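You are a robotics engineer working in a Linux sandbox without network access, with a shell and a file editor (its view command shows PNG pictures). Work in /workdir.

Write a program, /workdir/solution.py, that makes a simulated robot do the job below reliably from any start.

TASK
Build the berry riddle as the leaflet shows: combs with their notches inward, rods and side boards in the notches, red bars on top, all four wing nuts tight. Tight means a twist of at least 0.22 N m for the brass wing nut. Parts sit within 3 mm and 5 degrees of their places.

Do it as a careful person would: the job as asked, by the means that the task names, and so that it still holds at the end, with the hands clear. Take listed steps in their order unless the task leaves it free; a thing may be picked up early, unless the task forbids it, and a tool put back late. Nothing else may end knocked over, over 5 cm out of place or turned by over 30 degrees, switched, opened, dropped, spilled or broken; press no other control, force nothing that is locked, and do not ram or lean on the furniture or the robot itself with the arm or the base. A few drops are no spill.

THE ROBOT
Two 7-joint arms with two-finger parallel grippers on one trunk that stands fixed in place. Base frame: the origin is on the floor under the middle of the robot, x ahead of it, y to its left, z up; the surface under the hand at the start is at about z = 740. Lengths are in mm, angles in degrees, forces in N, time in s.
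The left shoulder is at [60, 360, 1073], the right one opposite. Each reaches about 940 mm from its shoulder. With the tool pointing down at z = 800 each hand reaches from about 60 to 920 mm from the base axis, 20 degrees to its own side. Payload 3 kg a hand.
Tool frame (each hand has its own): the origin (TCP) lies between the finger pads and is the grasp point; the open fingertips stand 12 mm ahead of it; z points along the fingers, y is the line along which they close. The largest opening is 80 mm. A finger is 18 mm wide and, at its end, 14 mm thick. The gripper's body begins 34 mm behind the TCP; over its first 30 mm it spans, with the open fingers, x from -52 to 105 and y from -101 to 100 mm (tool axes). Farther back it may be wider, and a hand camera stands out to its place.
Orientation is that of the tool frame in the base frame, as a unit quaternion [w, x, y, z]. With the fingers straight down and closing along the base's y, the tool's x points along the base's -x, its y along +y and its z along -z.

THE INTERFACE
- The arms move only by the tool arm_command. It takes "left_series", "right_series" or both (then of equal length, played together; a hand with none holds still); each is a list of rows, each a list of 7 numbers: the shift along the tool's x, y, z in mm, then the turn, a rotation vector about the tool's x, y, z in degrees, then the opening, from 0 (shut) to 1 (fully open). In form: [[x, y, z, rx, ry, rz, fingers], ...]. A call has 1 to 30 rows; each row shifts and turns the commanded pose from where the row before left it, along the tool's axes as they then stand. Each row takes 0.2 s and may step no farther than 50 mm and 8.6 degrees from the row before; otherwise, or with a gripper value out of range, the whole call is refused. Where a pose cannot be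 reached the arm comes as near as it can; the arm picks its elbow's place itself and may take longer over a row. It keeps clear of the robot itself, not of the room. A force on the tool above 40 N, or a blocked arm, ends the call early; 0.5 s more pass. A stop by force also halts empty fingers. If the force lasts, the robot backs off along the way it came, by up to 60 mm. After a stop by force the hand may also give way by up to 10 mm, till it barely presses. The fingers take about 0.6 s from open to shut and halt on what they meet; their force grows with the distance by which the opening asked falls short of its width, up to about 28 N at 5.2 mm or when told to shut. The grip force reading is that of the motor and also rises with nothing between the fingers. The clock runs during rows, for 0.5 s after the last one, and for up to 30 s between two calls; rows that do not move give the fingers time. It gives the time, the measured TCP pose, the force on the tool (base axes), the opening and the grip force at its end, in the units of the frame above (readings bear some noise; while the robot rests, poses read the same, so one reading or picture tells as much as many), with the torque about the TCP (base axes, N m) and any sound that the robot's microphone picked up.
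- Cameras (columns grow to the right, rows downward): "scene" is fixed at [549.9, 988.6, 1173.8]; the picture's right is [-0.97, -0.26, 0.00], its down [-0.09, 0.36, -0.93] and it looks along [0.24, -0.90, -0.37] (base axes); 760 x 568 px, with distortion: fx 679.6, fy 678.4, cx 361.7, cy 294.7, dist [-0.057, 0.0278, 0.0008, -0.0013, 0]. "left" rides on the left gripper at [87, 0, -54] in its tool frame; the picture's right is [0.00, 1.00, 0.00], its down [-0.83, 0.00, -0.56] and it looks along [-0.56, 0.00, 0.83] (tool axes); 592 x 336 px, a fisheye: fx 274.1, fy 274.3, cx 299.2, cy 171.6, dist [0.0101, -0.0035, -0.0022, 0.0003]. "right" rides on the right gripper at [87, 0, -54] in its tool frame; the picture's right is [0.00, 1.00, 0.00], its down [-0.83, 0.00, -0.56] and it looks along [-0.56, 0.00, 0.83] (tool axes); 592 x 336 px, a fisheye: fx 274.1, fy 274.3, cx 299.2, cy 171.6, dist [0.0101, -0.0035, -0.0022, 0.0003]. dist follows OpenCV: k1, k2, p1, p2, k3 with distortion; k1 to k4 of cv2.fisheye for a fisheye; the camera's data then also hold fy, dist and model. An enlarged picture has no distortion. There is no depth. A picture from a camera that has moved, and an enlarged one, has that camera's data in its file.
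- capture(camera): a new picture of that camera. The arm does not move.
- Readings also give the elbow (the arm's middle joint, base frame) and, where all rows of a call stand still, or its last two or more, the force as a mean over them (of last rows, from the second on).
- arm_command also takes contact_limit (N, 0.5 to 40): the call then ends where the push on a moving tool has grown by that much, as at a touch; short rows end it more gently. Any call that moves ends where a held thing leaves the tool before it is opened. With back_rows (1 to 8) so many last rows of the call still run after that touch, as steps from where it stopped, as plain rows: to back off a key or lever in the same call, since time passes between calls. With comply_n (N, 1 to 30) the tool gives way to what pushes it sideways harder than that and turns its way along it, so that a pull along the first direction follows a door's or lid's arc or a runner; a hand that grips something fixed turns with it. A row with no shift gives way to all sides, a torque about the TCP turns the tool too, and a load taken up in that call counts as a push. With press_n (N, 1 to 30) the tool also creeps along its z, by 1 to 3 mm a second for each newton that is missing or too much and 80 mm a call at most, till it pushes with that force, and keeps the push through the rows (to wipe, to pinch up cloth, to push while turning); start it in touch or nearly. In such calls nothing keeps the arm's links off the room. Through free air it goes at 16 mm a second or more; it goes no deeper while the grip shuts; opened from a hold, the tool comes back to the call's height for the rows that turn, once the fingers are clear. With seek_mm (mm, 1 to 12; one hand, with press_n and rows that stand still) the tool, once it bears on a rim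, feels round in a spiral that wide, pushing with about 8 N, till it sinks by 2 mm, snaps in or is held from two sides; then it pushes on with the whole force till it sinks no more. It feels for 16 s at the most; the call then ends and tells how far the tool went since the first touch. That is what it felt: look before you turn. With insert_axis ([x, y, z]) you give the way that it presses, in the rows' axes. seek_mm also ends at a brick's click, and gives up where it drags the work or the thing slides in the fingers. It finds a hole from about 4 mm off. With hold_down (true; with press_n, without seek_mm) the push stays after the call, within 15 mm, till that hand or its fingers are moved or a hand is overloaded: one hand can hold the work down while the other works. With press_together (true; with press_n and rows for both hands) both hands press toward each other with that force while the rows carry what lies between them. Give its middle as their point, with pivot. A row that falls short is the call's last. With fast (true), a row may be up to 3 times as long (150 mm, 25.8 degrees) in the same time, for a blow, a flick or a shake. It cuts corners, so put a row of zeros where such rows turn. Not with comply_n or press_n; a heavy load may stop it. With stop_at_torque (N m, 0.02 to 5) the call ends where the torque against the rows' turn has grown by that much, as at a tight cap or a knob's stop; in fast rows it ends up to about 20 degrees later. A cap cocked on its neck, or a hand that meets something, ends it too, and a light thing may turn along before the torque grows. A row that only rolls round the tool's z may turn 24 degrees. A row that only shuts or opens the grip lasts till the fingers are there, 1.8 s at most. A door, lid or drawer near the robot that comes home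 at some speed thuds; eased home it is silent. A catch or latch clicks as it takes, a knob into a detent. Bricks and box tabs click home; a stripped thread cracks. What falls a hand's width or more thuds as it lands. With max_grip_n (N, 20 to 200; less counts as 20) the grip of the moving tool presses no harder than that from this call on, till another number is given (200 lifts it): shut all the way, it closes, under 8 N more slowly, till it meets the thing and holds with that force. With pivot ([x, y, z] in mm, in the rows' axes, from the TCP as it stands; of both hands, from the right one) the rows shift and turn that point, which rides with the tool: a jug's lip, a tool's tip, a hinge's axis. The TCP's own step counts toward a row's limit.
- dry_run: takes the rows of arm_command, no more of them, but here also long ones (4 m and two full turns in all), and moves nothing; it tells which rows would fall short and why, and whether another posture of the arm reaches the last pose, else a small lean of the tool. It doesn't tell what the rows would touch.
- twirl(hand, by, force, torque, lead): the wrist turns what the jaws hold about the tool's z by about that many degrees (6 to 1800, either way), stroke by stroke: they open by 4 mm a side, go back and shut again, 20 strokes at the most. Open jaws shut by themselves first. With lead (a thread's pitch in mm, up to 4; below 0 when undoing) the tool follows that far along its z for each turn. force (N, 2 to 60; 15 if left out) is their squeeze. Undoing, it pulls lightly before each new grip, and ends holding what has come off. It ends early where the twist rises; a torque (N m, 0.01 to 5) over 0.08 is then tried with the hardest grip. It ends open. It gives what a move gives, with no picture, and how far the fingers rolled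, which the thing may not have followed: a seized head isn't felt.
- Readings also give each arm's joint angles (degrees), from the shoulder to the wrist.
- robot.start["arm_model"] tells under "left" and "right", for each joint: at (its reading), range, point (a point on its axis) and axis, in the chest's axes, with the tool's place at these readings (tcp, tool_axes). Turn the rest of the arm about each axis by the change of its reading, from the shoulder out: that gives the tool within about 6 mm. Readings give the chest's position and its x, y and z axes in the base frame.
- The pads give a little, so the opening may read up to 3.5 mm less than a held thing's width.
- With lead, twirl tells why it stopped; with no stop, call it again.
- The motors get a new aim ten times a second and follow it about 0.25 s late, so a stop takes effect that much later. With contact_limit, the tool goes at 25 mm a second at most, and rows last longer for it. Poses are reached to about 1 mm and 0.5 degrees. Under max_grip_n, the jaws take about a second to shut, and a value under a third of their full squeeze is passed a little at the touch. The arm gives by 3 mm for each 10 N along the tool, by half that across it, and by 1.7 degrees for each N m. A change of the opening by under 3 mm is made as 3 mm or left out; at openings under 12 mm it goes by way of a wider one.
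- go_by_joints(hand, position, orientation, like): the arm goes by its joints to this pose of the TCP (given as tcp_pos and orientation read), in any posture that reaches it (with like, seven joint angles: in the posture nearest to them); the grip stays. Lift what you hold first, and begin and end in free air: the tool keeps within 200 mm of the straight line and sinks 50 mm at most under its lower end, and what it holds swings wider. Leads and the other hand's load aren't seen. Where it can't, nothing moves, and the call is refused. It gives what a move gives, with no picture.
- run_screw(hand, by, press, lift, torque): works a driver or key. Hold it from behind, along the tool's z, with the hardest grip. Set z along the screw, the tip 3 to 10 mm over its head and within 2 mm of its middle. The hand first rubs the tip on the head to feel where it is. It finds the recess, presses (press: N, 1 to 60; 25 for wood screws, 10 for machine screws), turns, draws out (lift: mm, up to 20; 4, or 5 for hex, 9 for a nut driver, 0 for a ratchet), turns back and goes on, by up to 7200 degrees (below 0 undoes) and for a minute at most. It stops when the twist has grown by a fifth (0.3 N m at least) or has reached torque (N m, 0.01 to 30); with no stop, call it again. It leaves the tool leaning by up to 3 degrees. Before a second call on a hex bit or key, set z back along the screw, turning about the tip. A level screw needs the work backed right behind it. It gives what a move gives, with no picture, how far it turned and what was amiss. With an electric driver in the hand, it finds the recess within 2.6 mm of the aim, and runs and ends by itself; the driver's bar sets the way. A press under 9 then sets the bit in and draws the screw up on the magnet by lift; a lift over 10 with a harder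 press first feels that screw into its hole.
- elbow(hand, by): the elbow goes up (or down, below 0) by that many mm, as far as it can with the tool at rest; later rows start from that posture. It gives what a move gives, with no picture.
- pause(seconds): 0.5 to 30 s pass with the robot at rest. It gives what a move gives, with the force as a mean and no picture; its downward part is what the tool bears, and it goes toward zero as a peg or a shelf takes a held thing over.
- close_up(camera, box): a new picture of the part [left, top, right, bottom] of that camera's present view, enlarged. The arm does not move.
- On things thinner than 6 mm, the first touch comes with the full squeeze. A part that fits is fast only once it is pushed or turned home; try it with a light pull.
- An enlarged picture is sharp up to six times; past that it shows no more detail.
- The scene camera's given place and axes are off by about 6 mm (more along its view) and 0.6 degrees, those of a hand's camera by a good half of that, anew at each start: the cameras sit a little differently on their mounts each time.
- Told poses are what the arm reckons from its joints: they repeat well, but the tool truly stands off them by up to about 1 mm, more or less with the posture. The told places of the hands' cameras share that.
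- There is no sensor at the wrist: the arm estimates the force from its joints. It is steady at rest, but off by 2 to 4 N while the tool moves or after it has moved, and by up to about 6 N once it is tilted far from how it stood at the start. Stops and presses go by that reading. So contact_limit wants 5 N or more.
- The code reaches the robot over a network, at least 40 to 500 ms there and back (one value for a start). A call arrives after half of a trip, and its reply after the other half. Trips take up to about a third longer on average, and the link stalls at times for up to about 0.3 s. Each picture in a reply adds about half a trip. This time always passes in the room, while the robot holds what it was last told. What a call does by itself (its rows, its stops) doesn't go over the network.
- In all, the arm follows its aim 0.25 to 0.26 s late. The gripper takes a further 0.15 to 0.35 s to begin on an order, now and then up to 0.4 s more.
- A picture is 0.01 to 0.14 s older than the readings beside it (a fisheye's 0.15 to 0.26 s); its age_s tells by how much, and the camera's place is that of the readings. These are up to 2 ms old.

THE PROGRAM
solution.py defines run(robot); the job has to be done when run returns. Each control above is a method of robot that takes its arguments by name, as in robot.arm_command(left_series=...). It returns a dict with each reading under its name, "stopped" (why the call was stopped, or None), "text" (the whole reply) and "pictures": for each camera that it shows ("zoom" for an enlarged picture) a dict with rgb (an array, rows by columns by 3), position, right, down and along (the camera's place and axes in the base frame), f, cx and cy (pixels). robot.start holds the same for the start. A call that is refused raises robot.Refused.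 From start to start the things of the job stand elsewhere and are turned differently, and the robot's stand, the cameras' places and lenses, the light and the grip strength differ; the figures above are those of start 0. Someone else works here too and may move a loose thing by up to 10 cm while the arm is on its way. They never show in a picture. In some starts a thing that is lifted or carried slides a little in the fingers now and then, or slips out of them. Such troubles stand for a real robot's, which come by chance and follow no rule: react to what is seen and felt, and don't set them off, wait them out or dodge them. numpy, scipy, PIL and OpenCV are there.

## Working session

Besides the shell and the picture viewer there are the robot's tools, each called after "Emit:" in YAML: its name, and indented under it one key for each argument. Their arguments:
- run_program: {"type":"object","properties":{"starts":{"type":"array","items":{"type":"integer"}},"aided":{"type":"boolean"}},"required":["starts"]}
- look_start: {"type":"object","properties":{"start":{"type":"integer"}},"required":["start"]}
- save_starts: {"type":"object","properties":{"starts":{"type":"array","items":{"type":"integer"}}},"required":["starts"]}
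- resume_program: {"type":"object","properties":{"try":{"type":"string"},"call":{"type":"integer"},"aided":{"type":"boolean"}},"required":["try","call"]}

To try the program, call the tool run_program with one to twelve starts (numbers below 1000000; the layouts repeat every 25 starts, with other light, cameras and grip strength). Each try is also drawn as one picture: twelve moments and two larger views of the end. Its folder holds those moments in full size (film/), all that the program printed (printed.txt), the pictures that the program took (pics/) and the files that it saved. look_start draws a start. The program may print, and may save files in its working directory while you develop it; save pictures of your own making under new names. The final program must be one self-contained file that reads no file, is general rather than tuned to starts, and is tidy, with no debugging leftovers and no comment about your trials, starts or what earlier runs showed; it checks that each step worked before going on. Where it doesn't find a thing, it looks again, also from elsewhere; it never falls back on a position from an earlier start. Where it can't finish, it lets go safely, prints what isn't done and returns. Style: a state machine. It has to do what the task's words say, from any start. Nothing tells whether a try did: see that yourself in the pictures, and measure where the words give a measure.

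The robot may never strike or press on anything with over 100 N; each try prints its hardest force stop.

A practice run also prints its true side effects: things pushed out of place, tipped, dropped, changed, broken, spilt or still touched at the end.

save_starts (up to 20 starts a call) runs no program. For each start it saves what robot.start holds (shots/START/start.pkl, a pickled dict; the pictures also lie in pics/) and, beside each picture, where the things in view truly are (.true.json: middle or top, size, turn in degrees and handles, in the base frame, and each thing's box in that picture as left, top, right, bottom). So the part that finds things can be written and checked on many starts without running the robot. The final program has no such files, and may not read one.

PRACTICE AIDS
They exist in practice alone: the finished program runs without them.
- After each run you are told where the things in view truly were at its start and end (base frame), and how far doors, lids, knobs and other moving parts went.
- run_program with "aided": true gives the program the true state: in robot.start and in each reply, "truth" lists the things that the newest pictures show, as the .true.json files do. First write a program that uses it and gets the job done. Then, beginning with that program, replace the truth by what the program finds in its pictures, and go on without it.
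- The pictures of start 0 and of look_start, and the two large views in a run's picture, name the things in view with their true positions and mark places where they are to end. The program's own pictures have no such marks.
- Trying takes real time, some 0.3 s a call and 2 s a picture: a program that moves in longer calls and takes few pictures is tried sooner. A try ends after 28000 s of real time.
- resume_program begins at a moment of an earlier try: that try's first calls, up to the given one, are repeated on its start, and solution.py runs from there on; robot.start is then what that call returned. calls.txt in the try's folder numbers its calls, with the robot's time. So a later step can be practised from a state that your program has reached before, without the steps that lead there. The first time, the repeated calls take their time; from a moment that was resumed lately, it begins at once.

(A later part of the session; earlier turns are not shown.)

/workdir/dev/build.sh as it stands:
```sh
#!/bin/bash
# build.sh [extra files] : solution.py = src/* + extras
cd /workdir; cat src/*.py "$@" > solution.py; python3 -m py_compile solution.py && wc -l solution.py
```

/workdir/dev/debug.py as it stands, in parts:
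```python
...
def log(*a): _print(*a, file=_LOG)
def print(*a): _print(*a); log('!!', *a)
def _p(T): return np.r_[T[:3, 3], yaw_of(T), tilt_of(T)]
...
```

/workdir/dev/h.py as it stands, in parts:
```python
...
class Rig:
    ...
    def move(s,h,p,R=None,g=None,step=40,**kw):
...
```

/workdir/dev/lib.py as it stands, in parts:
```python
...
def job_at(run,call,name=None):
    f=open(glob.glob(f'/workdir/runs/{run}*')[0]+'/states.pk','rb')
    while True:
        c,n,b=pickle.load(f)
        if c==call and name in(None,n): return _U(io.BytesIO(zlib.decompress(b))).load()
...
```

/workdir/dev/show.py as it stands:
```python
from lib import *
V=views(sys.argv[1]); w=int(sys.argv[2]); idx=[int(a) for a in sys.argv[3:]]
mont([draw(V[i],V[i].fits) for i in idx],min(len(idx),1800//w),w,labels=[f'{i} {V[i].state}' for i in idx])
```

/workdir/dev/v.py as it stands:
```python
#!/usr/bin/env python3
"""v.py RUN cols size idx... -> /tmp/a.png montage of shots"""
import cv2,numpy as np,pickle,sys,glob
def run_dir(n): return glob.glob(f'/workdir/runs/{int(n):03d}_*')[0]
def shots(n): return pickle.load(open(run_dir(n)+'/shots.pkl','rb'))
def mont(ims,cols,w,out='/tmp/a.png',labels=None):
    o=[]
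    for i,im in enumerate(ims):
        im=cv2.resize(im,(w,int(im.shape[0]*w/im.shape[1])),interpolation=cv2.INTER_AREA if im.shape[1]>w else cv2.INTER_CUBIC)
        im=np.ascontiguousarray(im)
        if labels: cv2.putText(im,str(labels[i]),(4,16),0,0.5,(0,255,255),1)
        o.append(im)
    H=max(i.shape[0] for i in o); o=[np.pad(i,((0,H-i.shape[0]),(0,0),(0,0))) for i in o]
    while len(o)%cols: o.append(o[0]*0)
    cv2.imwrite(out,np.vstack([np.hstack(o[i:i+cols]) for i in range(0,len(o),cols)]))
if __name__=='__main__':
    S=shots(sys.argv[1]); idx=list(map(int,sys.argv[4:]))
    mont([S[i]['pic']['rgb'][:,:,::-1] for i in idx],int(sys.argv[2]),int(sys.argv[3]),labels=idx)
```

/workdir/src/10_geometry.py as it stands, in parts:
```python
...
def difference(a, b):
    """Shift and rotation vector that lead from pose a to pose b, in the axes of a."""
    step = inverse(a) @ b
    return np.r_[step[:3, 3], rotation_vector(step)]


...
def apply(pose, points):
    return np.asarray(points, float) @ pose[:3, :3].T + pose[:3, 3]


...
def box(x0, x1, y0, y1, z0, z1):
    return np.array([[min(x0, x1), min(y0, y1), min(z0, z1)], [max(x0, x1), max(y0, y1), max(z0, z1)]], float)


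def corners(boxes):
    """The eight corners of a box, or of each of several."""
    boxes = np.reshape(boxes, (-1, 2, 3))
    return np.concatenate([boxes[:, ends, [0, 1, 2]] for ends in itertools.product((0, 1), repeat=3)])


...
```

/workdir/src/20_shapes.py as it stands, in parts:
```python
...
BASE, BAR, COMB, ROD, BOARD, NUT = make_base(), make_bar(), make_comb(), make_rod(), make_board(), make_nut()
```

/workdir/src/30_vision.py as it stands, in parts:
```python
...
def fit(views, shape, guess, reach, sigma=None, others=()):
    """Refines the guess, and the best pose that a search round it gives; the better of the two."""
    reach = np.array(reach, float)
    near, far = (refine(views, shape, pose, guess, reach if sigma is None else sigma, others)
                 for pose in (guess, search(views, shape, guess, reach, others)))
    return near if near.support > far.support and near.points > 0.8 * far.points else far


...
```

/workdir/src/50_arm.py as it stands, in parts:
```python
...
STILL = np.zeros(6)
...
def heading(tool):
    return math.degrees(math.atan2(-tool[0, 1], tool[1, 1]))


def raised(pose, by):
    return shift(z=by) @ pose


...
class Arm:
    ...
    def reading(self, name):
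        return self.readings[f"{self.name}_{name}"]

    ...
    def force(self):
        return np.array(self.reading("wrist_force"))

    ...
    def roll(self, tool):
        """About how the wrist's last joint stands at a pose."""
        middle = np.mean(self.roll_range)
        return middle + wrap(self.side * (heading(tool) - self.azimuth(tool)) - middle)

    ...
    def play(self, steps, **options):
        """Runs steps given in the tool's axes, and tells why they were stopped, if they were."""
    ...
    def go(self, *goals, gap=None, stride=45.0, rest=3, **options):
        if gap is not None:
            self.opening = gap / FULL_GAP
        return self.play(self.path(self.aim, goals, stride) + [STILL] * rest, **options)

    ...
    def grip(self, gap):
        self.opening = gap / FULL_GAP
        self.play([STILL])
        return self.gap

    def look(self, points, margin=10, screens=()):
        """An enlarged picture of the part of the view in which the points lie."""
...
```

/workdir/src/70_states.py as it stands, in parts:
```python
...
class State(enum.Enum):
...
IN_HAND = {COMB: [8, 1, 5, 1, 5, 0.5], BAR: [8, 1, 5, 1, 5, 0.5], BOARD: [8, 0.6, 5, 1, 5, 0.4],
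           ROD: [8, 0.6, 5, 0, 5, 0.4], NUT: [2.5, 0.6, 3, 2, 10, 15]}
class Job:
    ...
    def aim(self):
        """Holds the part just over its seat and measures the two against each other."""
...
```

Emit:
run_program:
  starts: [3,0]

```text
start 3: the program ran to its end; ended at 1017 s after 497 calls; force stops 0; side effects: none; picture: runs/014_start3/film.png
truly, at the start (base frame, mm): riddle base middle [868.0, 9.0, 785.0], turned -96.0 degrees; birch rod middle [752.0, 464.0, 746.0], turned 8.0 degrees; birch rod middle [770.0, 388.0, 758.0], turned 0.0 degrees; birch rod middle [770.0, 347.0, 758.0], turned 0.0 degrees; birch rod middle [770.0, 304.0, 758.0], turned 0.0 degrees; birch rod middle [776.0, 264.0, 758.0], turned 0.0 degrees; birch rod middle [770.0, 222.0, 758.0], turned 0.0 degrees; birch rod middle [770.0, 183.0, 758.0], turned 0.0 degrees; notched comb middle [844.0, -183.0, 750.0], turned -89.0 degrees; side board middle [612.0, -29.0, 759.0], turned -96.0 degrees; clamp bar middle [890.0, -309.0, 753.0], turned -88.0 degrees; notched comb middle [844.0, -233.0, 750.0], turned 87.0 degrees; side board middle [673.0, 1.0, 759.0], turned -78.0 degrees; clamp bar middle [828.0, -395.0, 753.0], turned -83.0 degrees; brass wing nut middle [683.0, -174.0, 750.0], turned 15.0 degrees; brass wing nut middle [652.0, -262.0, 750.0], turned 23.0 degrees
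truly, at the end (base frame, mm): riddle base middle [676.0, -1.0, 785.0], turned -90.0 degrees; birch rod middle [694.0, 0.0, 786.0], turned -89.0 degrees; birch rod middle [728.0, 0.0, 786.0], turned -90.0 degrees; birch rod middle [660.0, -1.0, 786.0], turned -89.0 degrees; birch rod middle [626.0, -2.0, 786.0], turned -90.0 degrees; birch rod middle [711.0, -1.0, 786.0], turned -89.0 degrees; birch rod middle [643.0, -2.0, 786.0], turned 90.0 degrees; birch rod middle [677.0, -1.0, 786.0], turned 91.0 degrees; notched comb middle [678.0, -120.0, 782.0], turned -90.0 degrees; side board middle [601.0, 296.0, 759.0], turned -89.0 degrees; clamp bar middle [890.0, -309.0, 753.0], turned -88.0 degrees; notched comb middle [676.0, 118.0, 782.0], turned 90.0 degrees; side board middle [801.0, -171.0, 759.0], turned 0.0 degrees; clamp bar middle [828.0, -395.0, 753.0], turned -83.0 degrees; brass wing nut middle [620.0, -196.0, 750.0], turned 60.0 degrees; brass wing nut middle [652.0, -262.0, 750.0], turned 23.0 degrees
PICK: the left hand was stopped: stopped in row 5 (left hand): the held thing left the tool; the commanded pose is now the measured one
CHECK: the rod does not lie home
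PICK: the fingers did not shut on the rod
PICK: the rod is not where it was
PICK: the fingers did not shut on the rod
PICK: the rod is not where it was
PICK: the rod is not where it was
PICK: the rod is not where it was
PICK: the fingers did not shut on the rod
PICK: the rod is not where it was
no way is found to fetch a rod

start 0: the program ran to its end; ended at 861 s after 468 calls; force stops 0; side effects: riddle nut0 is still touched; picture: runs/014_start0/film.png
truly, at the start (base frame, mm): riddle base middle [838.0, -4.0, 785.0], turned -72.0 degrees; birch rod middle [825.0, 480.0, 746.0], turned -19.0 degrees; birch rod middle [770.0, 388.0, 758.0], turned 0.0 degrees; birch rod middle [770.0, 347.0, 758.0], turned 0.0 degrees; birch rod middle [770.0, 304.0, 758.0], turned 0.0 degrees; birch rod middle [770.0, 263.0, 758.0], turned 0.0 degrees; birch rod middle [770.0, 222.0, 758.0], turned 0.0 degrees; birch rod middle [770.0, 183.0, 758.0], turned 0.0 degrees; notched comb middle [800.0, -193.0, 750.0], turned -86.0 degrees; side board middle [631.0, 22.0, 759.0], turned -79.0 degrees; clamp bar middle [815.0, -286.0, 753.0], turned -90.0 degrees; notched comb middle [820.0, -241.0, 750.0], turned 90.0 degrees; side board middle [678.0, -30.0, 759.0], turned -90.0 degrees; clamp bar middle [878.0, -379.0, 753.0], turned -55.0 degrees; brass wing nut middle [609.0, -181.0, 750.0], turned -18.0 degrees; brass wing nut middle [659.0, -246.0, 750.0], turned -3.0 degrees
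truly, at the end (base frame, mm): riddle base middle [681.0, -1.0, 785.0], turned -90.0 degrees; birch rod middle [734.0, 1.0, 786.0], turned -90.0 degrees; birch rod middle [699.0, -2.0, 786.0], turned -90.0 degrees; birch rod middle [666.0, -2.0, 786.0], turned -90.0 degrees; birch rod middle [632.0, -2.0, 786.0], turned -90.0 degrees; birch rod middle [716.0, -1.0, 786.0], turned -90.0 degrees; birch rod middle [682.0, -1.0, 786.0], turned 90.0 degrees; birch rod middle [648.0, -2.0, 786.0], turned 90.0 degrees; notched comb middle [683.0, -120.0, 782.0], turned -90.0 degrees; side board middle [748.0, -1.0, 799.0], turned -90.0 degrees; clamp bar middle [681.0, -121.0, 805.0], turned -90.0 degrees; notched comb middle [682.0, 118.0, 782.0], turned 90.0 degrees; side board middle [617.0, -3.0, 799.0], turned -90.0 degrees; clamp bar middle [680.0, 117.0, 805.0], turned -90.0 degrees; brass wing nut middle [597.0, 116.0, 842.0], turned 90.0 degrees; brass wing nut middle [659.0, -246.0, 750.0], turned -3.0 degrees
```

```bash
cd /workdir; grep -n "^[A-Z!]\|stop" runs/014_start3/log.txt | cut -c1-170 | sed -n 1,400p | grep -v "^[0-9]*:\(AIM\|APPROACH\|ENTER\|SEAT\|CHOOSE\)" | cut -c1-150
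```

```text
1:CALIBRATE c0 t0 r0
8:CALIBRATE c11 t21 r14
15:SURVEY c22 t48 r28
20:PICK c31 t67 r59 right nut at [ 683.98 -175.39  740.     15.33    0.  ] to [ 620. -196.  740.   60.    0.] grasp [ 0.   0.  13.6] gap 28.5 short 0
29:PARK c42 t105 r74
31:    stop c46 stopped in row 14 (right hand): the force on the tool changed by as much as was asked; the commanded pose now lies on the row's line, 
37:PICK c50 t118 r82 left board at [613.28 -30.22 740.    84.41   0.  ] to [600. 296. 740.  90.   0.] grasp [-38.    0.   33.5] gap 20 short 0
46:PARK c61 t136 r92
48:    stop c65 stopped in row 13 (left hand): the force on the tool changed by as much as was asked; the commanded pose now lies on the row's line, a
54:PICK c69 t149 r100 right board at [673.69   0.06 740.   101.67   0.  ] to [ 810. -268.  740.    0.    0.] grasp [-38.    0.   33.5] gap 20 short 0
63:PARK c80 t168 r109
65:    stop c84 stopped in row 15 (right hand): the force on the tool changed by as much as was asked; the commanded pose now lies on the row's line, 
71:DRAW_BASE c88 t182 r117 left base at [868.04   7.82 739.98  84.5    0.  ] to [679.   0. 740.  90.   0.] grasp [10.99 89.   28.  ] gap 28 short 0.0
82:SURVEY c102 t214 r132
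87:PICK c111 t230 r163 right comb at [ 845.1  -183.93  739.98    0.87    0.  ] to [ 675.52 -119.32  771.98    0.15    0.  ] grasp [-34.   0.  15.] gap
111:CHECK c133 t287 r191
118:PICK c135 t289 r211 right board at [ 811.08 -266.75  740.     -0.02    0.  ] to [ 800. -172.  740.  180.    0.] grasp [-30.   0.  37.] gap 20 shor
127:PARK c145 t321 r223
134:PICK c153 t338 r234 right comb at [ 841.28 -233.97  739.99  176.63    0.  ] to [ 676.96  115.93  772.   -179.93    0.  ] grasp [-34.   0.  15.] ga
159:CHECK c175 t378 r261
167:PICK c177 t380 r263 left rod at [769.09 388.15 758.01  -0.24   0.  ] to [728.22  -4.   786.   -89.82   0.  ] grasp [-38.    0.    8.2] gap 24 shor
192:CHECK c205 t430 r288
200:PICK c207 t432 r290 left rod at [751.54 464.23 746.     7.56   0.  ] to [692.69  -0.7  786.   -90.13   0.  ] grasp [-38.    0.    8.2] gap 24 shor
225:CHECK c233 t477 r315
233:PICK c235 t479 r317 left rod at [769.84 347.12 758.02  -0.24   0.  ] to [658.82  -0.81 786.   -90.14   0.  ] grasp [-38.    0.    8.2] gap 24 shor
241:    stop c245 stopped in row 5 (left hand): the held thing left the tool; the commanded pose is now the measured one
242:!! PICK: the left hand was stopped: stopped in row 5 (left hand): the held thing left the tool; the commanded pose is now the measured one
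243:RECOVER c245 t496 r325
245:SURVEY c247 t499 r327
252:PICK c256 t514 r350 left rod at [752.52 353.02 763.19 176.07   2.19] to [659.42  -1.19 786.03  90.04   0.  ] grasp [-38.    0.    8.2] gap 24 shor
275:CHECK c277 t561 r374
283:PICK c279 t563 r376 left rod at [769.26 304.49 758.03  -0.19   0.  ] to [624.84  -0.32 786.01 -90.14   0.  ] grasp [-38.    0.    8.2] gap 24 shor
308:CHECK c299 t596 r396
316:PICK c301 t598 r398 left rod at [775.65 264.63 758.02   0.23   0.  ] to [709.75  -0.85 786.   -90.12   0.  ] grasp [-38.    0.    8.2] gap 24 shor
340:CHECK c324 t635 r422
348:PICK c326 t637 r425 left rod at [769.44 183.37 758.    -0.29   0.  ] to [675.66  -0.78 786.    89.86   0.  ] grasp [-38.    0.    8.2] gap 24 shor
372:CHECK c346 t669 r446
380:PICK c348 t671 r448 left rod at [769.54 222.26 758.01  -0.34   0.  ] to [641.74  -0.72 786.    89.84   0.  ] grasp [-38.    0.    8.2] gap 24 shor
404:CHECK c369 t706 r473
411:!! CHECK: the rod does not lie home
412:RECOVER c371 t708 r474
413:SURVEY c371 t708 r474
420:PICK c380 t724 r494 left rod at [732.94 648.6  752.75  -0.07   0.18] to [641.06  -1.26 787.47 -90.07   0.35] grasp [-38.    0.    8.2] gap 24 shor
426:!! PICK: the fingers did not shut on the rod
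427:RECOVER c388 t749 r505
429:SURVEY c390 t752 r506
436:PICK c399 t767 r527 right rod at [ 638.28 -650.37  752.73   -0.13    0.04] to [641.06  -1.9  786.02  90.12   0.  ] grasp [-38.    0.    8.2] gap 2
438:!! PICK: the rod is not where it was
439:RECOVER c401 t782 r533
440:SURVEY c401 t782 r533
447:PICK c410 t800 r551 left rod at [782.87 653.37 746.    -0.16   0.  ] to [642.65  -1.14 785.99 -89.92   0.  ] grasp [-38.    0.    8.2] gap 24 shor
455:!! PICK: the fingers did not shut on the rod
456:RECOVER c417 t822 r560
458:SURVEY c419 t825 r561
465:PICK c428 t840 r581 left rod at [696.55 647.3  754.39   0.64   1.21] to [642.62  -1.87 786.02 -89.97   0.  ] grasp [-38.    0.    8.2] gap 24 shor
467:!! PICK: the rod is not where it was
468:RECOVER c431 t857 r587
470:SURVEY c433 t859 r588
477:PICK c442 t873 r611 left rod at [673.4  649.3  752.55   0.63   1.24] to [641.24  -3.01 786.01 -89.81   0.  ] grasp [-38.    0.    8.2] gap 24 shor
479:!! PICK: the rod is not where it was
480:RECOVER c445 t892 r618
481:SURVEY c445 t892 r618
488:PICK c454 t908 r637 left rod at [772.06 647.72 752.93  -0.04   0.19] to [642.88  -1.36 786.01 -89.93   0.  ] grasp [-38.    0.    8.2] gap 24 shor
490:!! PICK: the rod is not where it was
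491:RECOVER c457 t924 r643
492:SURVEY c457 t924 r643
499:PICK c466 t939 r662 left rod at [734.82 648.54 752.81  -0.04   0.22] to [642.62  -1.57 786.02 -89.93   0.  ] grasp [-38.    0.    8.2] gap 24 shor
505:!! PICK: the fingers did not shut on the rod
506:RECOVER c475 t967 r672
508:SURVEY c477 t970 r673
515:PICK c486 t984 r694 right rod at [ 638.81 -649.86  753.6   179.09    1.09] to [641.29  -3.62 786.01 -89.74   0.  ] grasp [-38.    0.    8.2] gap 2
517:!! PICK: the rod is not where it was
518:RECOVER c488 t1000 r699
519:SURVEY c488 t1000 r699
526:!! no way is found to fetch a rod
527:FINISH c497 t1017 r740
528:END c497 t1017 r740 {'left': array([ 0.12,  1.73, -4.43,  0.22, -0.08,  0.16]), 'right': array([ 0.06,  0.95, -1.73,  0.08, -0.  , -0.13])}
```

```bash
cd /workdir; n=$(grep -n "PICK.*board" runs/014_start0/log.txt | sed -n 3p | cut -d: -f1); tail -n +$n runs/014_start0/log.txt | grep -v "refine v.* comb" | cut -c1-170
```

```text
PICK c338 t644 r411 left board at [598.25 307.53 740.    89.94   0.  ] to [615.3   -2.68 780.01  90.29   0.  ] grasp [-38.    0.   33.5] gap 20 short 0
    fit v105 board s1.00 n284 [-0.03  0.09  0.   -0.07 -0.07 -0.05]
    refine v105 board s1.00 n283 [-0.02  0.05 -0.   -0.   -0.   -0.01]
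    fit v106 board s1.00 n280 [ 0.41 -0.14  0.21 -0.05 -0.03  0.  ]
    refine v106 board s1.00 n282 [-0.05  0.05  0.   -0.   -0.   -0.01]
    align [-0.14  1.51  0.7   0.    0.16  0.03] -> [-0.14  1.51  0.7   0.    0.16  0.03] 0
    sink 24.5 [0.36 1.41 0.5  0.   0.16 0.03] F [ 0.1  0.3 -1.8]
    grip 0.0 -> 7.6
    fit v107 board s0.91 n181 [-0.14 -0.8  -0.72  0.3  -0.9  -0.2 ]
APPROACH c348 t660 r421
    fit v108 board s0.95 n189 [ 0.02 -0.49 -1.15 -0.53 -0.36  0.1 ]
    fit v108 base s0.92 n395 [-0.07 -0.02  0.3  -0.    0.04 -0.  ]
    refine v108 base s0.92 n390 [ 0.16 -0.02  0.01 -0.    0.    0.01]
AIM c350 t664 r424
    fit v109 board s0.92 n178 [-0.06 -0.06  1.77  0.2   0.63  0.1 ]
    align [ 0.18  0.53  0.14 -0.18 -0.19 -0.03] -> [-0.52  0.12  0.25 -0.18 -0.19 -0.03] 3
ENTER c356 t675 r431
    sink 10.0 [-0.27  1.32  0.61 -0.19 -0.19 -0.1 ] F [-1.   0.1 -2.2]
    fit v110 board s0.94 n185 [ 0.07  0.03 -0.45 -0.03 -0.21 -0.02]
SEAT c358 t677 r433
    sink 5.2 [-0.48  1.42 -0.65 -0.27  0.22 -0.1 ] F [-2.   0.4 -0.1]
    grip 16.6 -> 16.5
CHECK c361 t682 r436
    fit v111 base s0.88 n311 [ 0.01  0.01  0.01 -0.18  0.03 -0.01]
    refine v111 base s0.90 n318 [ 0.02  0.01 -0.   -0.    0.   -0.02]
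    refine v111 board s0.86 n274 [-0.9   0.02 -0.01 -0.18 -0.01 -0.11]
    fit v111 board s0.86 n278 [-0.72  1.04 -5.27 -0.71 -1.1  -0.38]
CHOOSE c363 t684 r438
PICK c363 t684 r438 right board at [ 599.71 -376.77  740.     90.12    0.  ] to [747.28  -2.04 780.    90.27   0.  ] grasp [-38.    0.   33.5] gap 20 short 0
    fit v112 board s1.00 n289 [-0.19  0.37  0.21  0.14 -0.02  0.08]
    refine v112 board s1.00 n286 [ 0.01 -0.09  0.    0.   -0.   -0.01]
    fit v113 board s0.99 n274 [ 0.12 -0.17  0.19  0.12  0.05 -0.01]
    refine v113 board s1.00 n278 [ 0.06 -0.09  0.    0.    0.   -0.01]
    align [ 0.33  0.91 -2.3  -0.32  0.32  0.16] -> [ 0.33  0.91 -2.3  -0.32  0.32  0.16] 0
    sink 24.5 [ 0.43  1.01 -2.7  -0.32  0.32  0.16] F [ 1.3 -2.5  0.4]
    grip 0.0 -> 7.3
    fit v114 board s0.91 n161 [-0.07  1.73  0.61  1.04  0.77 -0.17]
APPROACH c374 t705 r451
    fit v115 board s0.94 n175 [ 0.06 -0.05  1.53 -0.15 -0.48 -0.03]
    fit v115 base s0.97 n264 [0.41 0.87 0.47 0.2  0.06 0.09]
    refine v115 base s0.92 n253 [ 0.1  -0.09  0.01  0.    0.   -0.02]
AIM c376 t709 r454
    fit v116 board s0.92 n171 [ 0.11  0.02 -0.83  0.02 -0.43  0.05]
    align [ 0.65 -0.41  0.65 -0.35  0.11 -0.03] -> [-0.25  0.08 -0.06 -0.35  0.11 -0.03] 1
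ENTER c380 t716 r459
    sink 10.0 [ 0.46 -0.64  0.86 -0.35  0.11 -0.05] F [ 0.5 -0.3  1.1]
    fit v117 board s0.95 n169 [-0.04 -0.16 -0.24 -0.2   0.07 -0.05]
SEAT c382 t719 r462
    sink 5.6 [ 0.17 -0.56 -0.57 -0.27 -0.13  0.03] F [-0.5 -1.6  3.3]
    grip 16.3 -> 16.5
CHECK c385 t724 r465
    fit v118 base s0.94 n163 [-0.2  -0.04  0.08  0.16  0.09  0.03]
    refine v118 base s0.88 n151 [ 0.15  0.04  0.01  0.    0.   -0.02]
    refine v118 board s0.99 n310 [-0.08  0.11  0.04 -0.08  0.02  0.07]
    fit v118 board s0.99 n306 [-0.15  0.5   1.92 -0.22 -0.07  0.1 ]
CHOOSE c387 t726 r467
PICK c387 t726 r467 right bar at [ 814.29 -285.71  740.03   -0.51    0.  ] to [ 681.2  -119.7   792.01    0.36    0.  ] grasp [-25.   0.  17.] gap 36 short 0
    fit v119 bar s0.97 n254 [-0.22  0.12  0.08  0.    0.04  0.13]
    refine v119 bar s0.97 n254 [ 0.04 -0.    0.    0.   -0.    0.  ]
    fit v120 bar s0.96 n223 [ 0.28 -0.1   0.2  -0.01  0.07  0.  ]
    refine v120 bar s1.00 n232 [ 0.11  0.    0.   -0.    0.   -0.  ]
    align [ 0.2  -0.79 -0.1   0.46  0.34  0.08] -> [ 0.2  -0.79 -0.1   0.46  0.34  0.08] 0
    sink 41.0 [ 0.2  -0.89 -0.4   0.46  0.34  0.08] F [ 0.7 -1.1  1.7]
    grip 0.0 -> 23.8
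    fit v121 bar s1.00 n196 [ 0.67 -0.69  0.07 -0.39 -0.04  0.12]
APPROACH c397 t744 r477
    fit v122 bar s1.00 n155 [-0.08 -0.02 -0.2  -0.19  0.15 -0.03]
    fit v122 base s0.76 n170 [ 2.91  0.59 -0.7  -0.07  0.09  0.06]
    refine v122 base s0.74 n162 [ 0.34  0.1   0.   -0.    0.   -0.02]
AIM c399 t747 r480
    fit v123 bar s1.00 n193 [ 0.02 -0.    0.1   0.23 -0.06 -0.06]
    refine v123 base s0.87 n54 [-0.06 -0.77 -0.    0.   -0.    0.  ]
    align [-0.39  0.14 -0.2   0.36  0.17  0.39] -> [-0.39  0.14 -0.2   0.36  0.17  0.39] 0
ENTER c402 t752 r484
    stop c403 stopped in row 4 (right hand): the force on the tool changed by as much as was asked; the commanded pose now lies on the row's line, as far along as the too
    sink 14.0 [ -0.43  -0.97 -10.2    0.36   0.29   0.28] F [0.2 0.6 1.5]
    fit v124 bar s0.99 n195 [-0.02 -0.03  0.06 -0.04  0.05 -0.03]
AIM c405 t756 r488
    fit v125 bar s1.00 n196 [-0.01 -0.01 -0.07  0.    0.02 -0.01]
    refine v125 base s0.92 n55 [-0.07 -0.11 -0.05 -0.   -0.   -0.  ]
    align [ 0.33  0.51 -0.36  0.06  0.13 -0.14] -> [-0.07 -0.29 -0.06  0.06  0.13 -0.14] 2
ENTER c410 t764 r494
    stop c411 stopped in row 5 (right hand): the force on the tool changed by as much as was asked; the commanded pose now lies on the row's line, as far along as the too
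    sink 14.0 [  0.37   0.41 -11.39   0.06   0.13  -0.34] F [ 0.  -0.8  0.4]
    fit v126 bar s1.00 n196 [ 0.01 -0.    0.07 -0.01 -0.03 -0.02]
APPROACH c413 t768 r497
    fit v127 bar s1.00 n158 [-0.01  0.02 -0.06 -0.17  0.01  0.01]
    fit v127 base s0.81 n182 [-2.85  1.08  0.49  0.05 -0.02 -0.07]
    refine v127 base s0.79 n178 [ 0.18 -0.06  0.    0.   -0.    0.  ]
AIM c415 t770 r499
    fit v128 bar s1.00 n196 [ 0.01 -0.01  0.01  0.2   0.01 -0.05]
    refine v128 base s0.97 n84 [ 0.02 -1.04  0.02 -0.    0.    0.  ]
    align [ 0.    0.65  0.49 -0.2  -0.22  0.41] -> [-0.29 -0.45 -0.01 -0.2  -0.22 -0.16] 1
ENTER c419 t777 r504
    sink 14.0 [ 0.01  0.37  0.37 -0.2  -0.1   0.17] F [ 0.4 -1.6  0.3]
    fit v129 bar s0.98 n193 [-0.01 -0.02 -0.   -0.03  0.02 -0.01]
SEAT c421 t780 r506
    sink 27.7 [ 0.02  0.27 -0.42 -0.09 -0.1   0.17] F [0.2 0.6 1.9]
    grip 32.8 -> 32.7
CHECK c425 t788 r512
    fit v130 base s0.83 n201 [-0.69  1.38  0.55  0.15  0.   -0.06]
    refine v130 base s0.80 n192 [ 0.58 -0.09  0.    0.   -0.    0.01]
    refine v130 bar s0.78 n105 [-0.76 -0.12  0.05 -0.03 -0.01  0.04]
    fit v130 bar s0.66 n110 [-4.39  1.77  9.84 -3.45  4.25 -1.23]
CHOOSE c427 t790 r514
PICK c427 t790 r514 right bar at [ 877.52 -379.06  740.01   34.52    0.  ] to [678.78 116.65 792.     0.28   0.  ] grasp [-21.56   0.    21.67] gap 36 short 0
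    fit v131 bar s0.99 n276 [ 0.01 -0.03 -0.04 -0.01  0.04  0.02]
    refine v131 bar s0.99 n277 [ 0.01  0.01 -0.   -0.    0.    0.  ]
    fit v132 bar s1.00 n276 [ 0.06 -0.13 -0.05 -0.01 -0.03  0.  ]
    refine v132 bar s1.00 n276 [-0.04  0.01 -0.   -0.   -0.   -0.  ]
    align [ 0.1   0.91  0.39  0.09 -0.31  0.07] -> [ 0.1   0.91  0.39  0.09 -0.31  0.07] 0
    sink 40.4 [ 0.39  0.56 -0.07  0.09 -0.31  0.07] F [-1.9 -0.6  0.8]
    grip 0.0 -> 23.8
    fit v133 bar s0.92 n174 [ 0.6   0.71  0.22  0.25 -0.1  -0.1 ]
APPROACH c437 t807 r523
    fit v134 bar s0.99 n160 [-0.09  0.1   0.24  0.07 -0.05  0.05]
    fit v134 base s0.65 n186 [ 0.3  -1.21  0.59 -0.1   0.05  0.01]
    refine v134 base s0.65 n187 [ 0.03 -0.03  0.   -0.    0.    0.02]
AIM c439 t812 r527
    fit v135 bar s0.92 n177 [ 0.09 -0.14 -0.42 -0.13  0.17 -0.03]
    refine v135 base s0.64 n62 [-0.59  0.17 -0.09 -0.    0.    0.  ]
    align [-1.08  1.18 -0.25  0.    0.    0.1 ] -> [-0.45  0.08 -0.16  0.    0.    0.1 ] 1
ENTER c443 t819 r532
    sink 14.0 [-1.    0.83  0.3   0.02  0.    0.18] F [ 0.9 -0.8 -0.9]
    fit v136 bar s0.90 n172 [-0.03 -0.   -0.06  0.01  0.07  0.01]
SEAT c445 t822 r534
    sink 26.9 [-0.88  1.13 -0.16  0.02  0.    0.18] F [-0.6 -0.7  0.5]
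    grip 32.8 -> 32.7
CHECK c449 t830 r540
    fit v137 base s0.61 n161 [ 0.62 -0.4  -0.06 -0.07  0.03 -0.06]
    refine v137 base s0.60 n159 [-0.09  0.04  0.   -0.    0.    0.02]
    refine v137 bar s0.79 n141 [-0.87 -0.24  0.02  0.02  0.    0.04]
    fit v137 bar s0.81 n161 [-1.42 -0.48  1.25  0.34  0.56  0.19]
CHOOSE c451 t832 r542
PICK c451 t832 r542 right nut at [ 610.54 -207.73  740.     61.89    0.  ] to [597.23 116.53 818.    90.27   0.  ] grasp [ 0.   0.  13.6] gap 28.5 short 0
    fit v138 nut s0.92 n93 [ 0.17 -0.01 -0.37 -0.28 -0.05 -0.54]
    refine v138 nut s0.93 n93 [-0.16  0.08 -0.   -0.   -0.    0.01]
    fit v139 nut s0.81 n115 [ 0.22 -0.37 -0.22  0.09  0.06 -0.28]
    refine v139 nut s0.81 n114 [-0.16 -0.02 -0.    0.    0.   -0.01]
    align [-0.79  0.49  0.5  -0.16  0.04  0.4 ] -> [-0.79  0.49  0.5  -0.16  0.04  0.4 ] 0
    sink 44.4 [-1.26  0.87  0.7  -0.16  0.04  0.4 ] F [ 0.7 -1.7  0.6]
    grip 0.0 -> 15.5
    fit v140 nut s0.62 n71 [-0.02  0.99  0.65 -0.16  0.52 -0.7 ]
    fit v140 nut s0.72 n83 [0.17 1.01 0.5  0.18 0.52 0.06]
APPROACH c461 t849 r552
    fit v141 nut s0.86 n54 [ 0.96  0.14 -0.56  0.09  0.06  0.04]
    fit v141 base s0.93 n152 [-0.61  0.56  0.22 -0.01 -0.    0.12]
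    refine v141 base s0.93 n152 [ 0.07  0.03  0.   -0.   -0.   -0.01]
AIM c463 t852 r555
    fit v142 nut s0.76 n82 [-0.91 -0.03  0.51 -0.05  0.18  0.43]
    refine v142 base s0.75 n3 [ 0.01 -0.45 -0.    0.    0.   -0.  ]
    align [-1.07 -0.96 -0.52  0.11  0.07  0.35] -> [-0.16  0.23 -0.03  0.18 -0.01 -0.14] 2
ENTER c468 t861 r561
TIGHTEN c468 t861 r561
FINISH c468 t861 r561
END c468 t861 r561 {'left': array([ 2.7 ,  0.89,  8.97, -0.06, -0.04,  0.1 ]), 'right': array([ 1.29,  1.95,  4.28,  0.16, -0.1 , -0.35])}
```

```bash
cd /workdir; OMP_NUM_THREADS=1 ./py dev/show.py 014_start0 590 122 130 134 140 141 142; sed -n 396,420p runs/014_start3/log.txt | cut -c1-260
```

```text
    fit v108 rod s1.00 n136 [ 0.08 -0.02  0.21 -0.   -0.21  0.  ]
    refine v108 comb s0.77 n99 [-0.28  0.27  0.25 -0.   -0.   -0.  ]
    align [-0.82  0.44  1.48  0.01 -0.06 -0.02] -> [ 0.18 -0.25  0.57  0.01 -0.06 -0.02] 2
ENTER c365 t701 r469
    sink 3.5 [-0.98  0.81  0.85  0.01 -0.06 -0.05] F [-0.3 -0.1  1.5]
    fit v109 rod s1.00 n138 [-0.    0.03  0.14 -0.   -0.   -0.04]
SEAT c367 t703 r471
    grip 19.8 -> 19.8
CHECK c369 t706 r473
    fit v110 base s0.92 n354 [ 0.88  0.51 -0.36 -0.1  -0.19 -0.14]
    refine v110 base s0.90 n349 [-0.28 -0.01 -0.   -0.   -0.   -0.01]
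    refine v110 comb s0.79 n93 [ 0.11  0.09 -0.    0.    0.    0.01]
    refine v110 comb s0.91 n361 [-0.04 -0.03 -0.06 -0.    0.   -0.02]
    refine v110 rod s0.77 n164 [ 0.12  0.03 -0.01  0.    0.01 -0.2 ]
    fit v110 rod s0.88 n191 [  0.51   2.93 -11.    -0.    -5.12  -1.48]
!! CHECK: the rod does not lie home
RECOVER c371 t708 r474
SURVEY c371 t708 r474
    fit v111 base s0.65 n698 [-0.9   0.44  1.57 -0.17  0.31  0.06]
    refine v111 base s0.53 n556 [-0.02  0.25  0.02  0.    0.   -0.07]
    refine v111 comb s0.56 n458 [-0.25 -0.18 -0.58  0.    0.01  0.18]
    refine v111 comb s0.56 n483 [-0.09  0.09 -1.2   0.02 -0.01  0.34]
    found bar 891 -310 740 y2 t0; bar 829 -397 740 y7 t0; board 800 -172 740 y0 t0; board 601 297 740 y91 t0; rod 733 649 753 y-0 t0; nut 644 -368 740 y13 t0; nut 621 -198 740 y60 t0; nut 695 -317 740 y175 t0; nut 652 -264 740 y22 t0
CHOOSE c380 t724 r494
PICK c380 t724 r494 left rod at [732.94 648.6  752.75  -0.07   0.18] to [641.06  -1.26 787.47 -90.07   0.35] grasp [-38.    0.    8.2] gap 24 short 11.5
```

View /tmp/a.png

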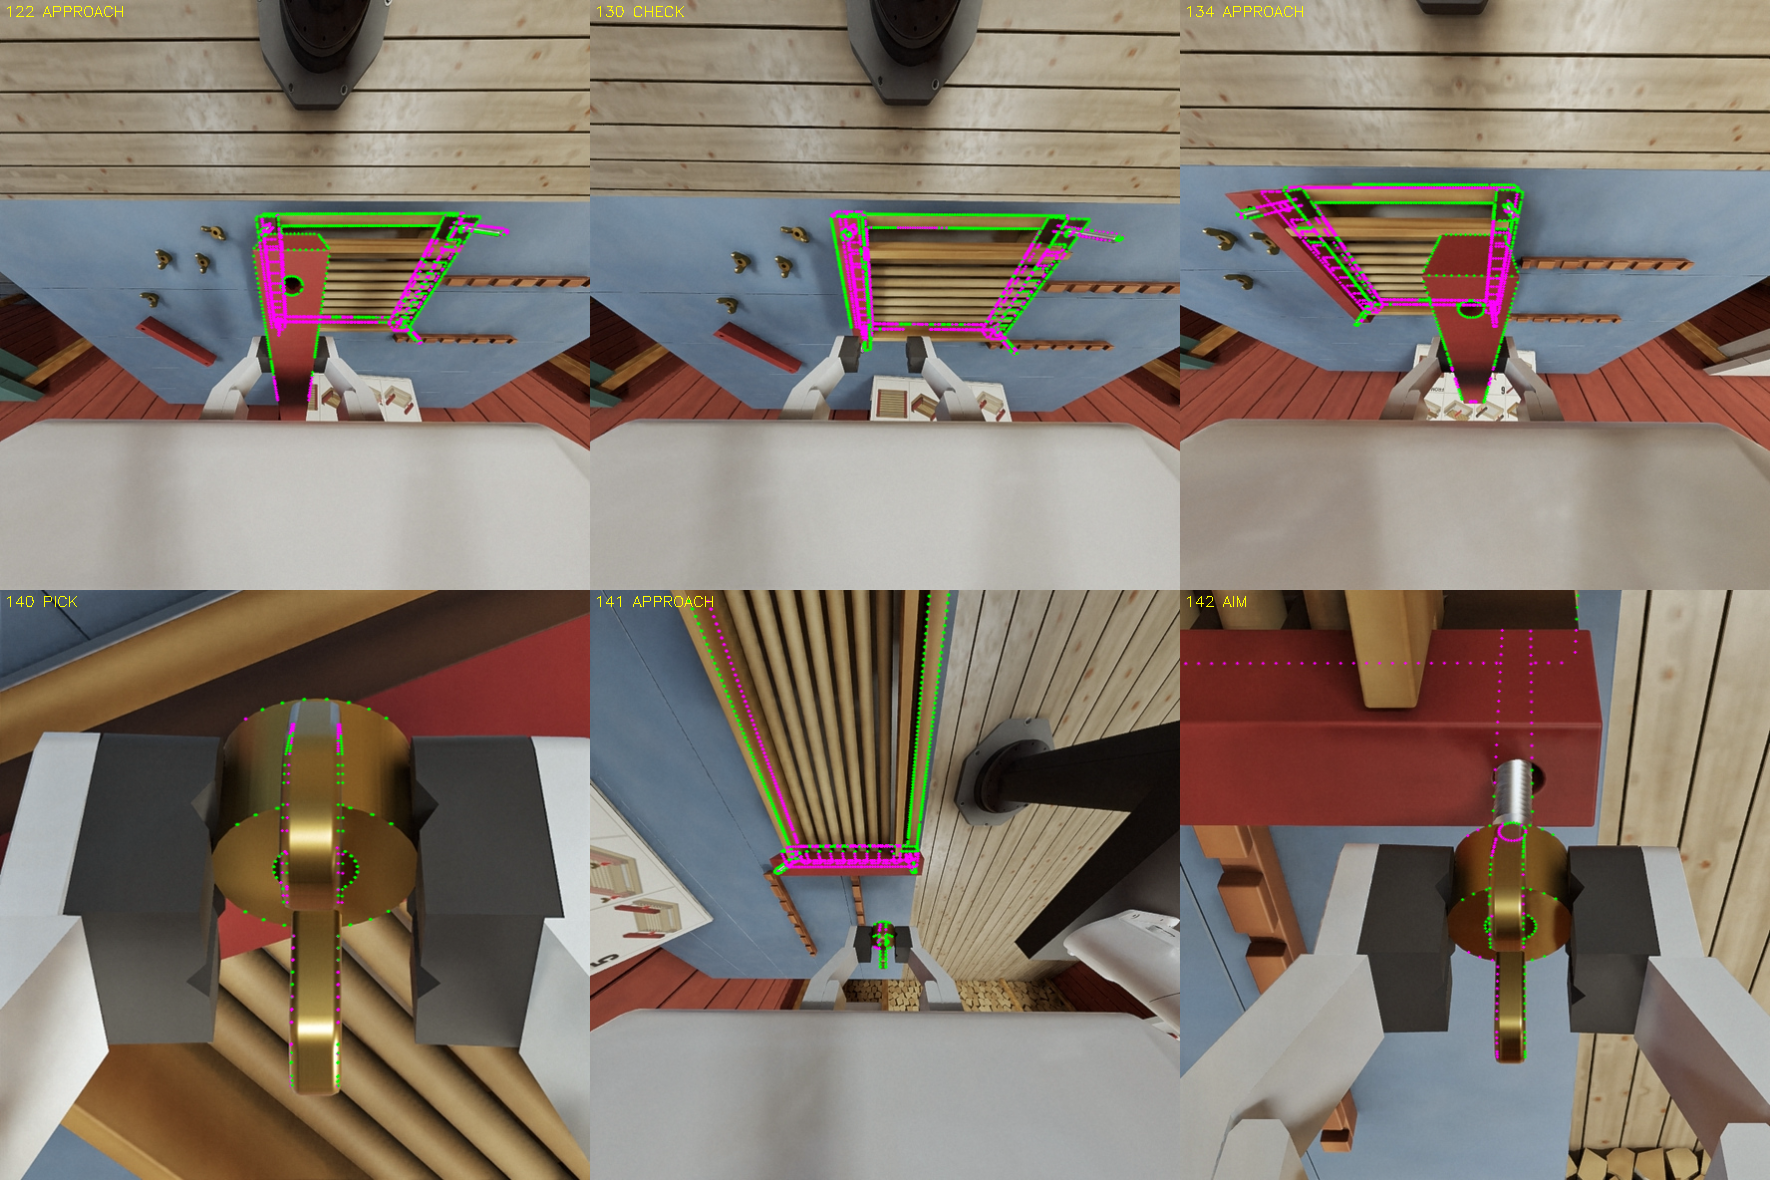

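```bash
cd /workdir
cat > dev/exp1.py <<'E'

RESUME = ('/workdir/runs/014_start0', 468, 'TIGHTEN')
def _tighten(self):
    arm = self.move.arm; R = arm.robot
    def rep(tag): log(tag, _p(arm.pose)[:3], 'h%.1f' % heading(arm.pose), 'aimz %.1f' % arm.aim[2,3], 'F', arm.force, 'T', np.array(arm.reading('wrist_torque')), 'gap', arm.gap, 'j7', arm.reading('joint angles')[6], 't', _G['t'])
    def pic():
        v = arm.look(apply(arm.pose, corners(box(-14, 14, -14, 14, -5, 28))))
        f = fit([v], NUT, v.tool @ self.held, IN_HAND[NUT]); log('   nut', _p(f.pose))
    log('held', difference(np.eye(4), self.held), 'roll', arm.roll(arm.pose)); rep('start')
    for i in range(8):
        arm.go(raised(arm.aim, -1.0)); rep('down')
        if arm.force[2] > 5: break
    pic()
    d = 1
    for k in range(3):
        for i in range(2):
            arm.play([[0,0,0,0,0,15]]*6 + [STILL]*2); rep('roll')
        pic()
        arm.grip(48); rep('open'); pic()
        arm.play([[0,0,0,0,0,-22.5]]*8 + [STILL]*2); rep('back')
        arm.grip(0); rep('shut')
    arm.grip(48)
    return State.FINISH
Job.tighten = _tighten
E
dev/build.sh dev/debug.py dev/exp1.py; cat > /tmp/q.py <<'E'
from lib import *
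j=job_at('014_start0',468); a=j.move.arm; print(a.roll(a.pose),a.reading('joint angles'),heading(a.pose),a.roll_range, j.arms[0].roll_range)
E
./py /tmp/q.py
```

```text
1714 solution.py
-47.98122149861223 [58.5, 47.6, -21.5, 84.7, 20.8, 51.0, -59.3] 89.59355392229388 [-209.0, 119.0] [-209.0, 119.0]
```

```bash
cd /workdir; sed -i "s/    for i in range(8):/    arm.play([[0,0,0,0,0,-20]]*3 + [STILL]*3); rep('pre')\n    for i in range(8):/" dev/exp1.py; dev/build.sh dev/debug.py dev/exp1.py
```

```text
1715 solution.py
```

Emit:
resume_program:
  try: "014_start0"
  call: 468

```text
start 0: the program ran to its end; ended at 912 s after 32 calls; force stops 0; side effects: none; picture: runs/015_start0/film.png
truly, at the start (base frame, mm): riddle base middle [838.0, -4.0, 785.0], turned -72.0 degrees; birch rod middle [825.0, 480.0, 746.0], turned -19.0 degrees; birch rod middle [770.0, 388.0, 758.0], turned 0.0 degrees; birch rod middle [770.0, 347.0, 758.0], turned 0.0 degrees; birch rod middle [770.0, 304.0, 758.0], turned 0.0 degrees; birch rod middle [770.0, 263.0, 758.0], turned 0.0 degrees; birch rod middle [770.0, 222.0, 758.0], turned 0.0 degrees; birch rod middle [770.0, 183.0, 758.0], turned 0.0 degrees; notched comb middle [800.0, -193.0, 750.0], turned -86.0 degrees; side board middle [631.0, 22.0, 759.0], turned -79.0 degrees; clamp bar middle [815.0, -286.0, 753.0], turned -90.0 degrees; notched comb middle [820.0, -241.0, 750.0], turned 90.0 degrees; side board middle [678.0, -30.0, 759.0], turned -90.0 degrees; clamp bar middle [878.0, -379.0, 753.0], turned -55.0 degrees; brass wing nut middle [609.0, -181.0, 750.0], turned -18.0 degrees; brass wing nut middle [659.0, -246.0, 750.0], turned -3.0 degrees
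truly, at the end (base frame, mm): riddle base middle [681.0, -1.0, 785.0], turned -90.0 degrees; birch rod middle [733.0, 1.0, 786.0], turned -90.0 degrees; birch rod middle [699.0, -1.0, 786.0], turned -90.0 degrees; birch rod middle [665.0, -1.0, 786.0], turned -90.0 degrees; birch rod middle [631.0, -1.0, 786.0], turned -90.0 degrees; birch rod middle [716.0, -1.0, 786.0], turned -90.0 degrees; birch rod middle [682.0, -1.0, 786.0], turned 90.0 degrees; birch rod middle [648.0, -1.0, 786.0], turned 90.0 degrees; notched comb middle [683.0, -120.0, 782.0], turned -90.0 degrees; side board middle [748.0, -1.0, 799.0], turned -90.0 degrees; clamp bar middle [681.0, -120.0, 805.0], turned -90.0 degrees; notched comb middle [682.0, 118.0, 782.0], turned 90.0 degrees; side board middle [616.0, -2.0, 799.0], turned -90.0 degrees; clamp bar middle [679.0, 117.0, 805.0], turned -90.0 degrees; brass wing nut middle [598.0, 117.0, 832.0], turned -25.0 degrees; brass wing nut middle [659.0, -246.0, 750.0], turned -3.0 degrees
```

```bash
cd /workdir; cut -c1-200 runs/015_start0/log.txt; OMP_NUM_THREADS=1 ./py dev/show.py 015 440 1 2 3 4 5 6 7
```

```text
TIGHTEN c468 t0 r0
held [   0.96    0.26   12.55   -1.45 -179.27    0.09] roll -47.98122149861223
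start [596.9 116.8 845.6] h89.6 aimz 845.2 F [ 0.5  0.9 -0.5] T [0.   0.2  0.09] gap 15.5 j7 -59.3 t 0.0
pre [597.3 116.8 845.7] h149.5 aimz 845.2 F [ 1.4  0.2 -0.3] T [-0.03  0.29  0.  ] gap 15.5 j7 -113.9 t 863.3
down [597.  116.9 844.8] h149.5 aimz 844.2 F [ 0.3 -0.4 -0.1] T [0.05 0.17 0.06] gap 15.5 j7 -113.8 t 864.9
down [597.1 117.  843.8] h149.5 aimz 843.2 F [0.3 0.2 0.2] T [0.   0.18 0.06] gap 15.5 j7 -113.8 t 866.4
down [597.3 117.1 842.7] h149.5 aimz 842.2 F [-0.3  0.1  0.4] T [0.01 0.08 0.07] gap 15.5 j7 -113.8 t 868.0
down [596.9 116.8 841.5] h149.5 aimz 841.2 F [-0.8  0.2 -0.5] T [-0.04  0.06  0.09] gap 15.5 j7 -113.8 t 869.5
down [597.1 117.  840.5] h149.5 aimz 840.2 F [ 0.   0.4 -0.8] T [-0.01  0.1   0.08] gap 15.5 j7 -113.9 t 871.0
down [597.2 116.7 839.4] h149.5 aimz 839.2 F [ 0.5  0.3 -0.8] T [0.03 0.13 0.07] gap 15.5 j7 -113.9 t 872.6
down [597.  116.8 838.4] h149.5 aimz 838.2 F [ 0.3 -0.1 -0.4] T [0.11 0.09 0.03] gap 15.5 j7 -113.9 t 874.1
down [596.8 116.6 836.9] h149.5 aimz 837.2 F [-1.2 -0.5 -0.1] T [0.08 0.13 0.04] gap 15.5 j7 -113.8 t 875.7
    fit v1 nut s0.60 n67 [-0.38 -0.06  0.24  0.13 -0.1   0.41]
   nut [597.62 116.02 824.56 150.85   0.56]
roll [597.3 116.4 836.8] h59.6 aimz 837.2 F [ 2.1 -0.6 -1.7] T [0.08 0.11 0.12] gap 15.5 j7 -31.7 t 878.6
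roll [597.9 115.9 836.9] h-30.7 aimz 837.2 F [-1.6 -3.1 -1.5] T [ 0.05  0.   -0.01] gap 15.5 j7 51.8 t 880.9
    fit v2 nut s0.63 n72 [-0.39 -0.11 -0.03  0.01 -0.49 -0.35]
   nut [596.62 116.46 824.2  -30.08   0.8 ]
    grip 48.0 -> 47.5
open [597.9 115.9 836.9] h-30.4 aimz 837.2 F [-1.6  0.5  1.4] T [ 0.07 -0.01 -0.03] gap 47.5 j7 51.6 t 883.5
    fit v3 nut s0.69 n102 [-0.34 -0.25 -0.12 -0.79 -0.41 -0.69]
   nut [596.67 116.27 823.97 -30.2    0.41]
back [597.1 116.4 837.5] h149.3 aimz 837.2 F [-0.6  0.7  0. ] T [-0.02  0.16  0.03] gap 47.5 j7 -112.7 t 886.7
    grip 0.0 -> 15.5
shut [597.  116.4 837.5] h149.3 aimz 837.2 F [-0.7  0.2  0. ] T [-0.05  0.21  0.04] gap 15.5 j7 -112.7 t 888.0
roll [597.1 116.3 837.3] h59.5 aimz 837.2 F [ 0.6 -1.3 -1. ] T [0.15 0.29 0.01] gap 15.5 j7 -31.6 t 890.4
roll [597.1 116.1 837.1] h-30.9 aimz 837.2 F [ 0.1 -2.8  0.7] T [0.01 0.14 0.  ] gap 15.5 j7 52.4 t 892.8
    fit v4 nut s0.76 n82 [ 0.48 -0.31 -0.64 -0.95 -0.6   2.34]
   nut [596.44 116.35 823.44 -27.52   0.56]
    grip 48.0 -> 47.5
open [597.3 116.7 837.7] h-30.5 aimz 837.2 F [-0.2 -0.1  1.6] T [ 0.06  0.04 -0.01] gap 47.5 j7 52.2 t 894.5
    fit v5 nut s0.62 n89 [ 0.81 -0.75 -1.29  0.11 -0.66  2.58]
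   nut [596.76 116.18 823.4  -26.95   0.84]
back [597.4 116.5 838. ] h149.4 aimz 837.2 F [-0.9  0.   0.2] T [-0.04 -0.02 -0.04] gap 47.5 j7 -112.8 t 897.7
    grip 0.0 -> 15.5
shut [597.2 116.5 837.7] h149.3 aimz 837.2 F [-1.2 -0.3 -0.2] T [-0.09  0.   -0.02] gap 15.5 j7 -112.7 t 899.1
roll [597.1 116.3 837.5] h59.3 aimz 837.2 F [-0.5 -0.5  1. ] T [ 0.06  0.1  -0.06] gap 15.5 j7 -31.4 t 901.4
roll [597.1 116.5 837.3] h-30.5 aimz 837.2 F [ 0.2 -1.4 -0.4] T [ 0.13  0.15 -0.01] gap 15.5 j7 51.5 t 903.8
    fit v6 nut s0.67 n70 [ 0.37 -0.38 -1.08 -1.49 -0.51  4.26]
   nut [596.07 116.69 823.41 -25.34   0.68]
    grip 48.0 -> 48.5
open [597.1 116.5 837.3] h-30.5 aimz 837.2 F [ 0.1 -1.3 -0.3] T [0.13 0.1  0.02] gap 48.5 j7 51.4 t 905.5
    fit v7 nut s0.62 n90 [ 1.14 -0.31 -1.63 -0.92 -0.55  3.78]
   nut [596.8  116.42 822.85 -25.8    0.36]
back [597.8 116.8 837.5] h149.3 aimz 837.2 F [0.3 0.3 0.8] T [-0.02  0.16 -0.04] gap 48.5 j7 -113.1 t 908.7
    grip 0.0 -> 15.5
shut [597.7 116.7 837.4] h149.3 aimz 837.2 F [-0.2 -0.4  1.2] T [-0.01  0.18 -0.05] gap 15.5 j7 -113.1 t 910.0
    grip 48.0 -> 48.5
FINISH c500 t911 r51
END c500 t911 r51 {'left': array([ 2.7 ,  0.89,  8.97, -0.06, -0.04,  0.1 ]), 'right': array([ 1.29,  1.95,  4.28,  0.16, -0.1 , -0.35])}
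```

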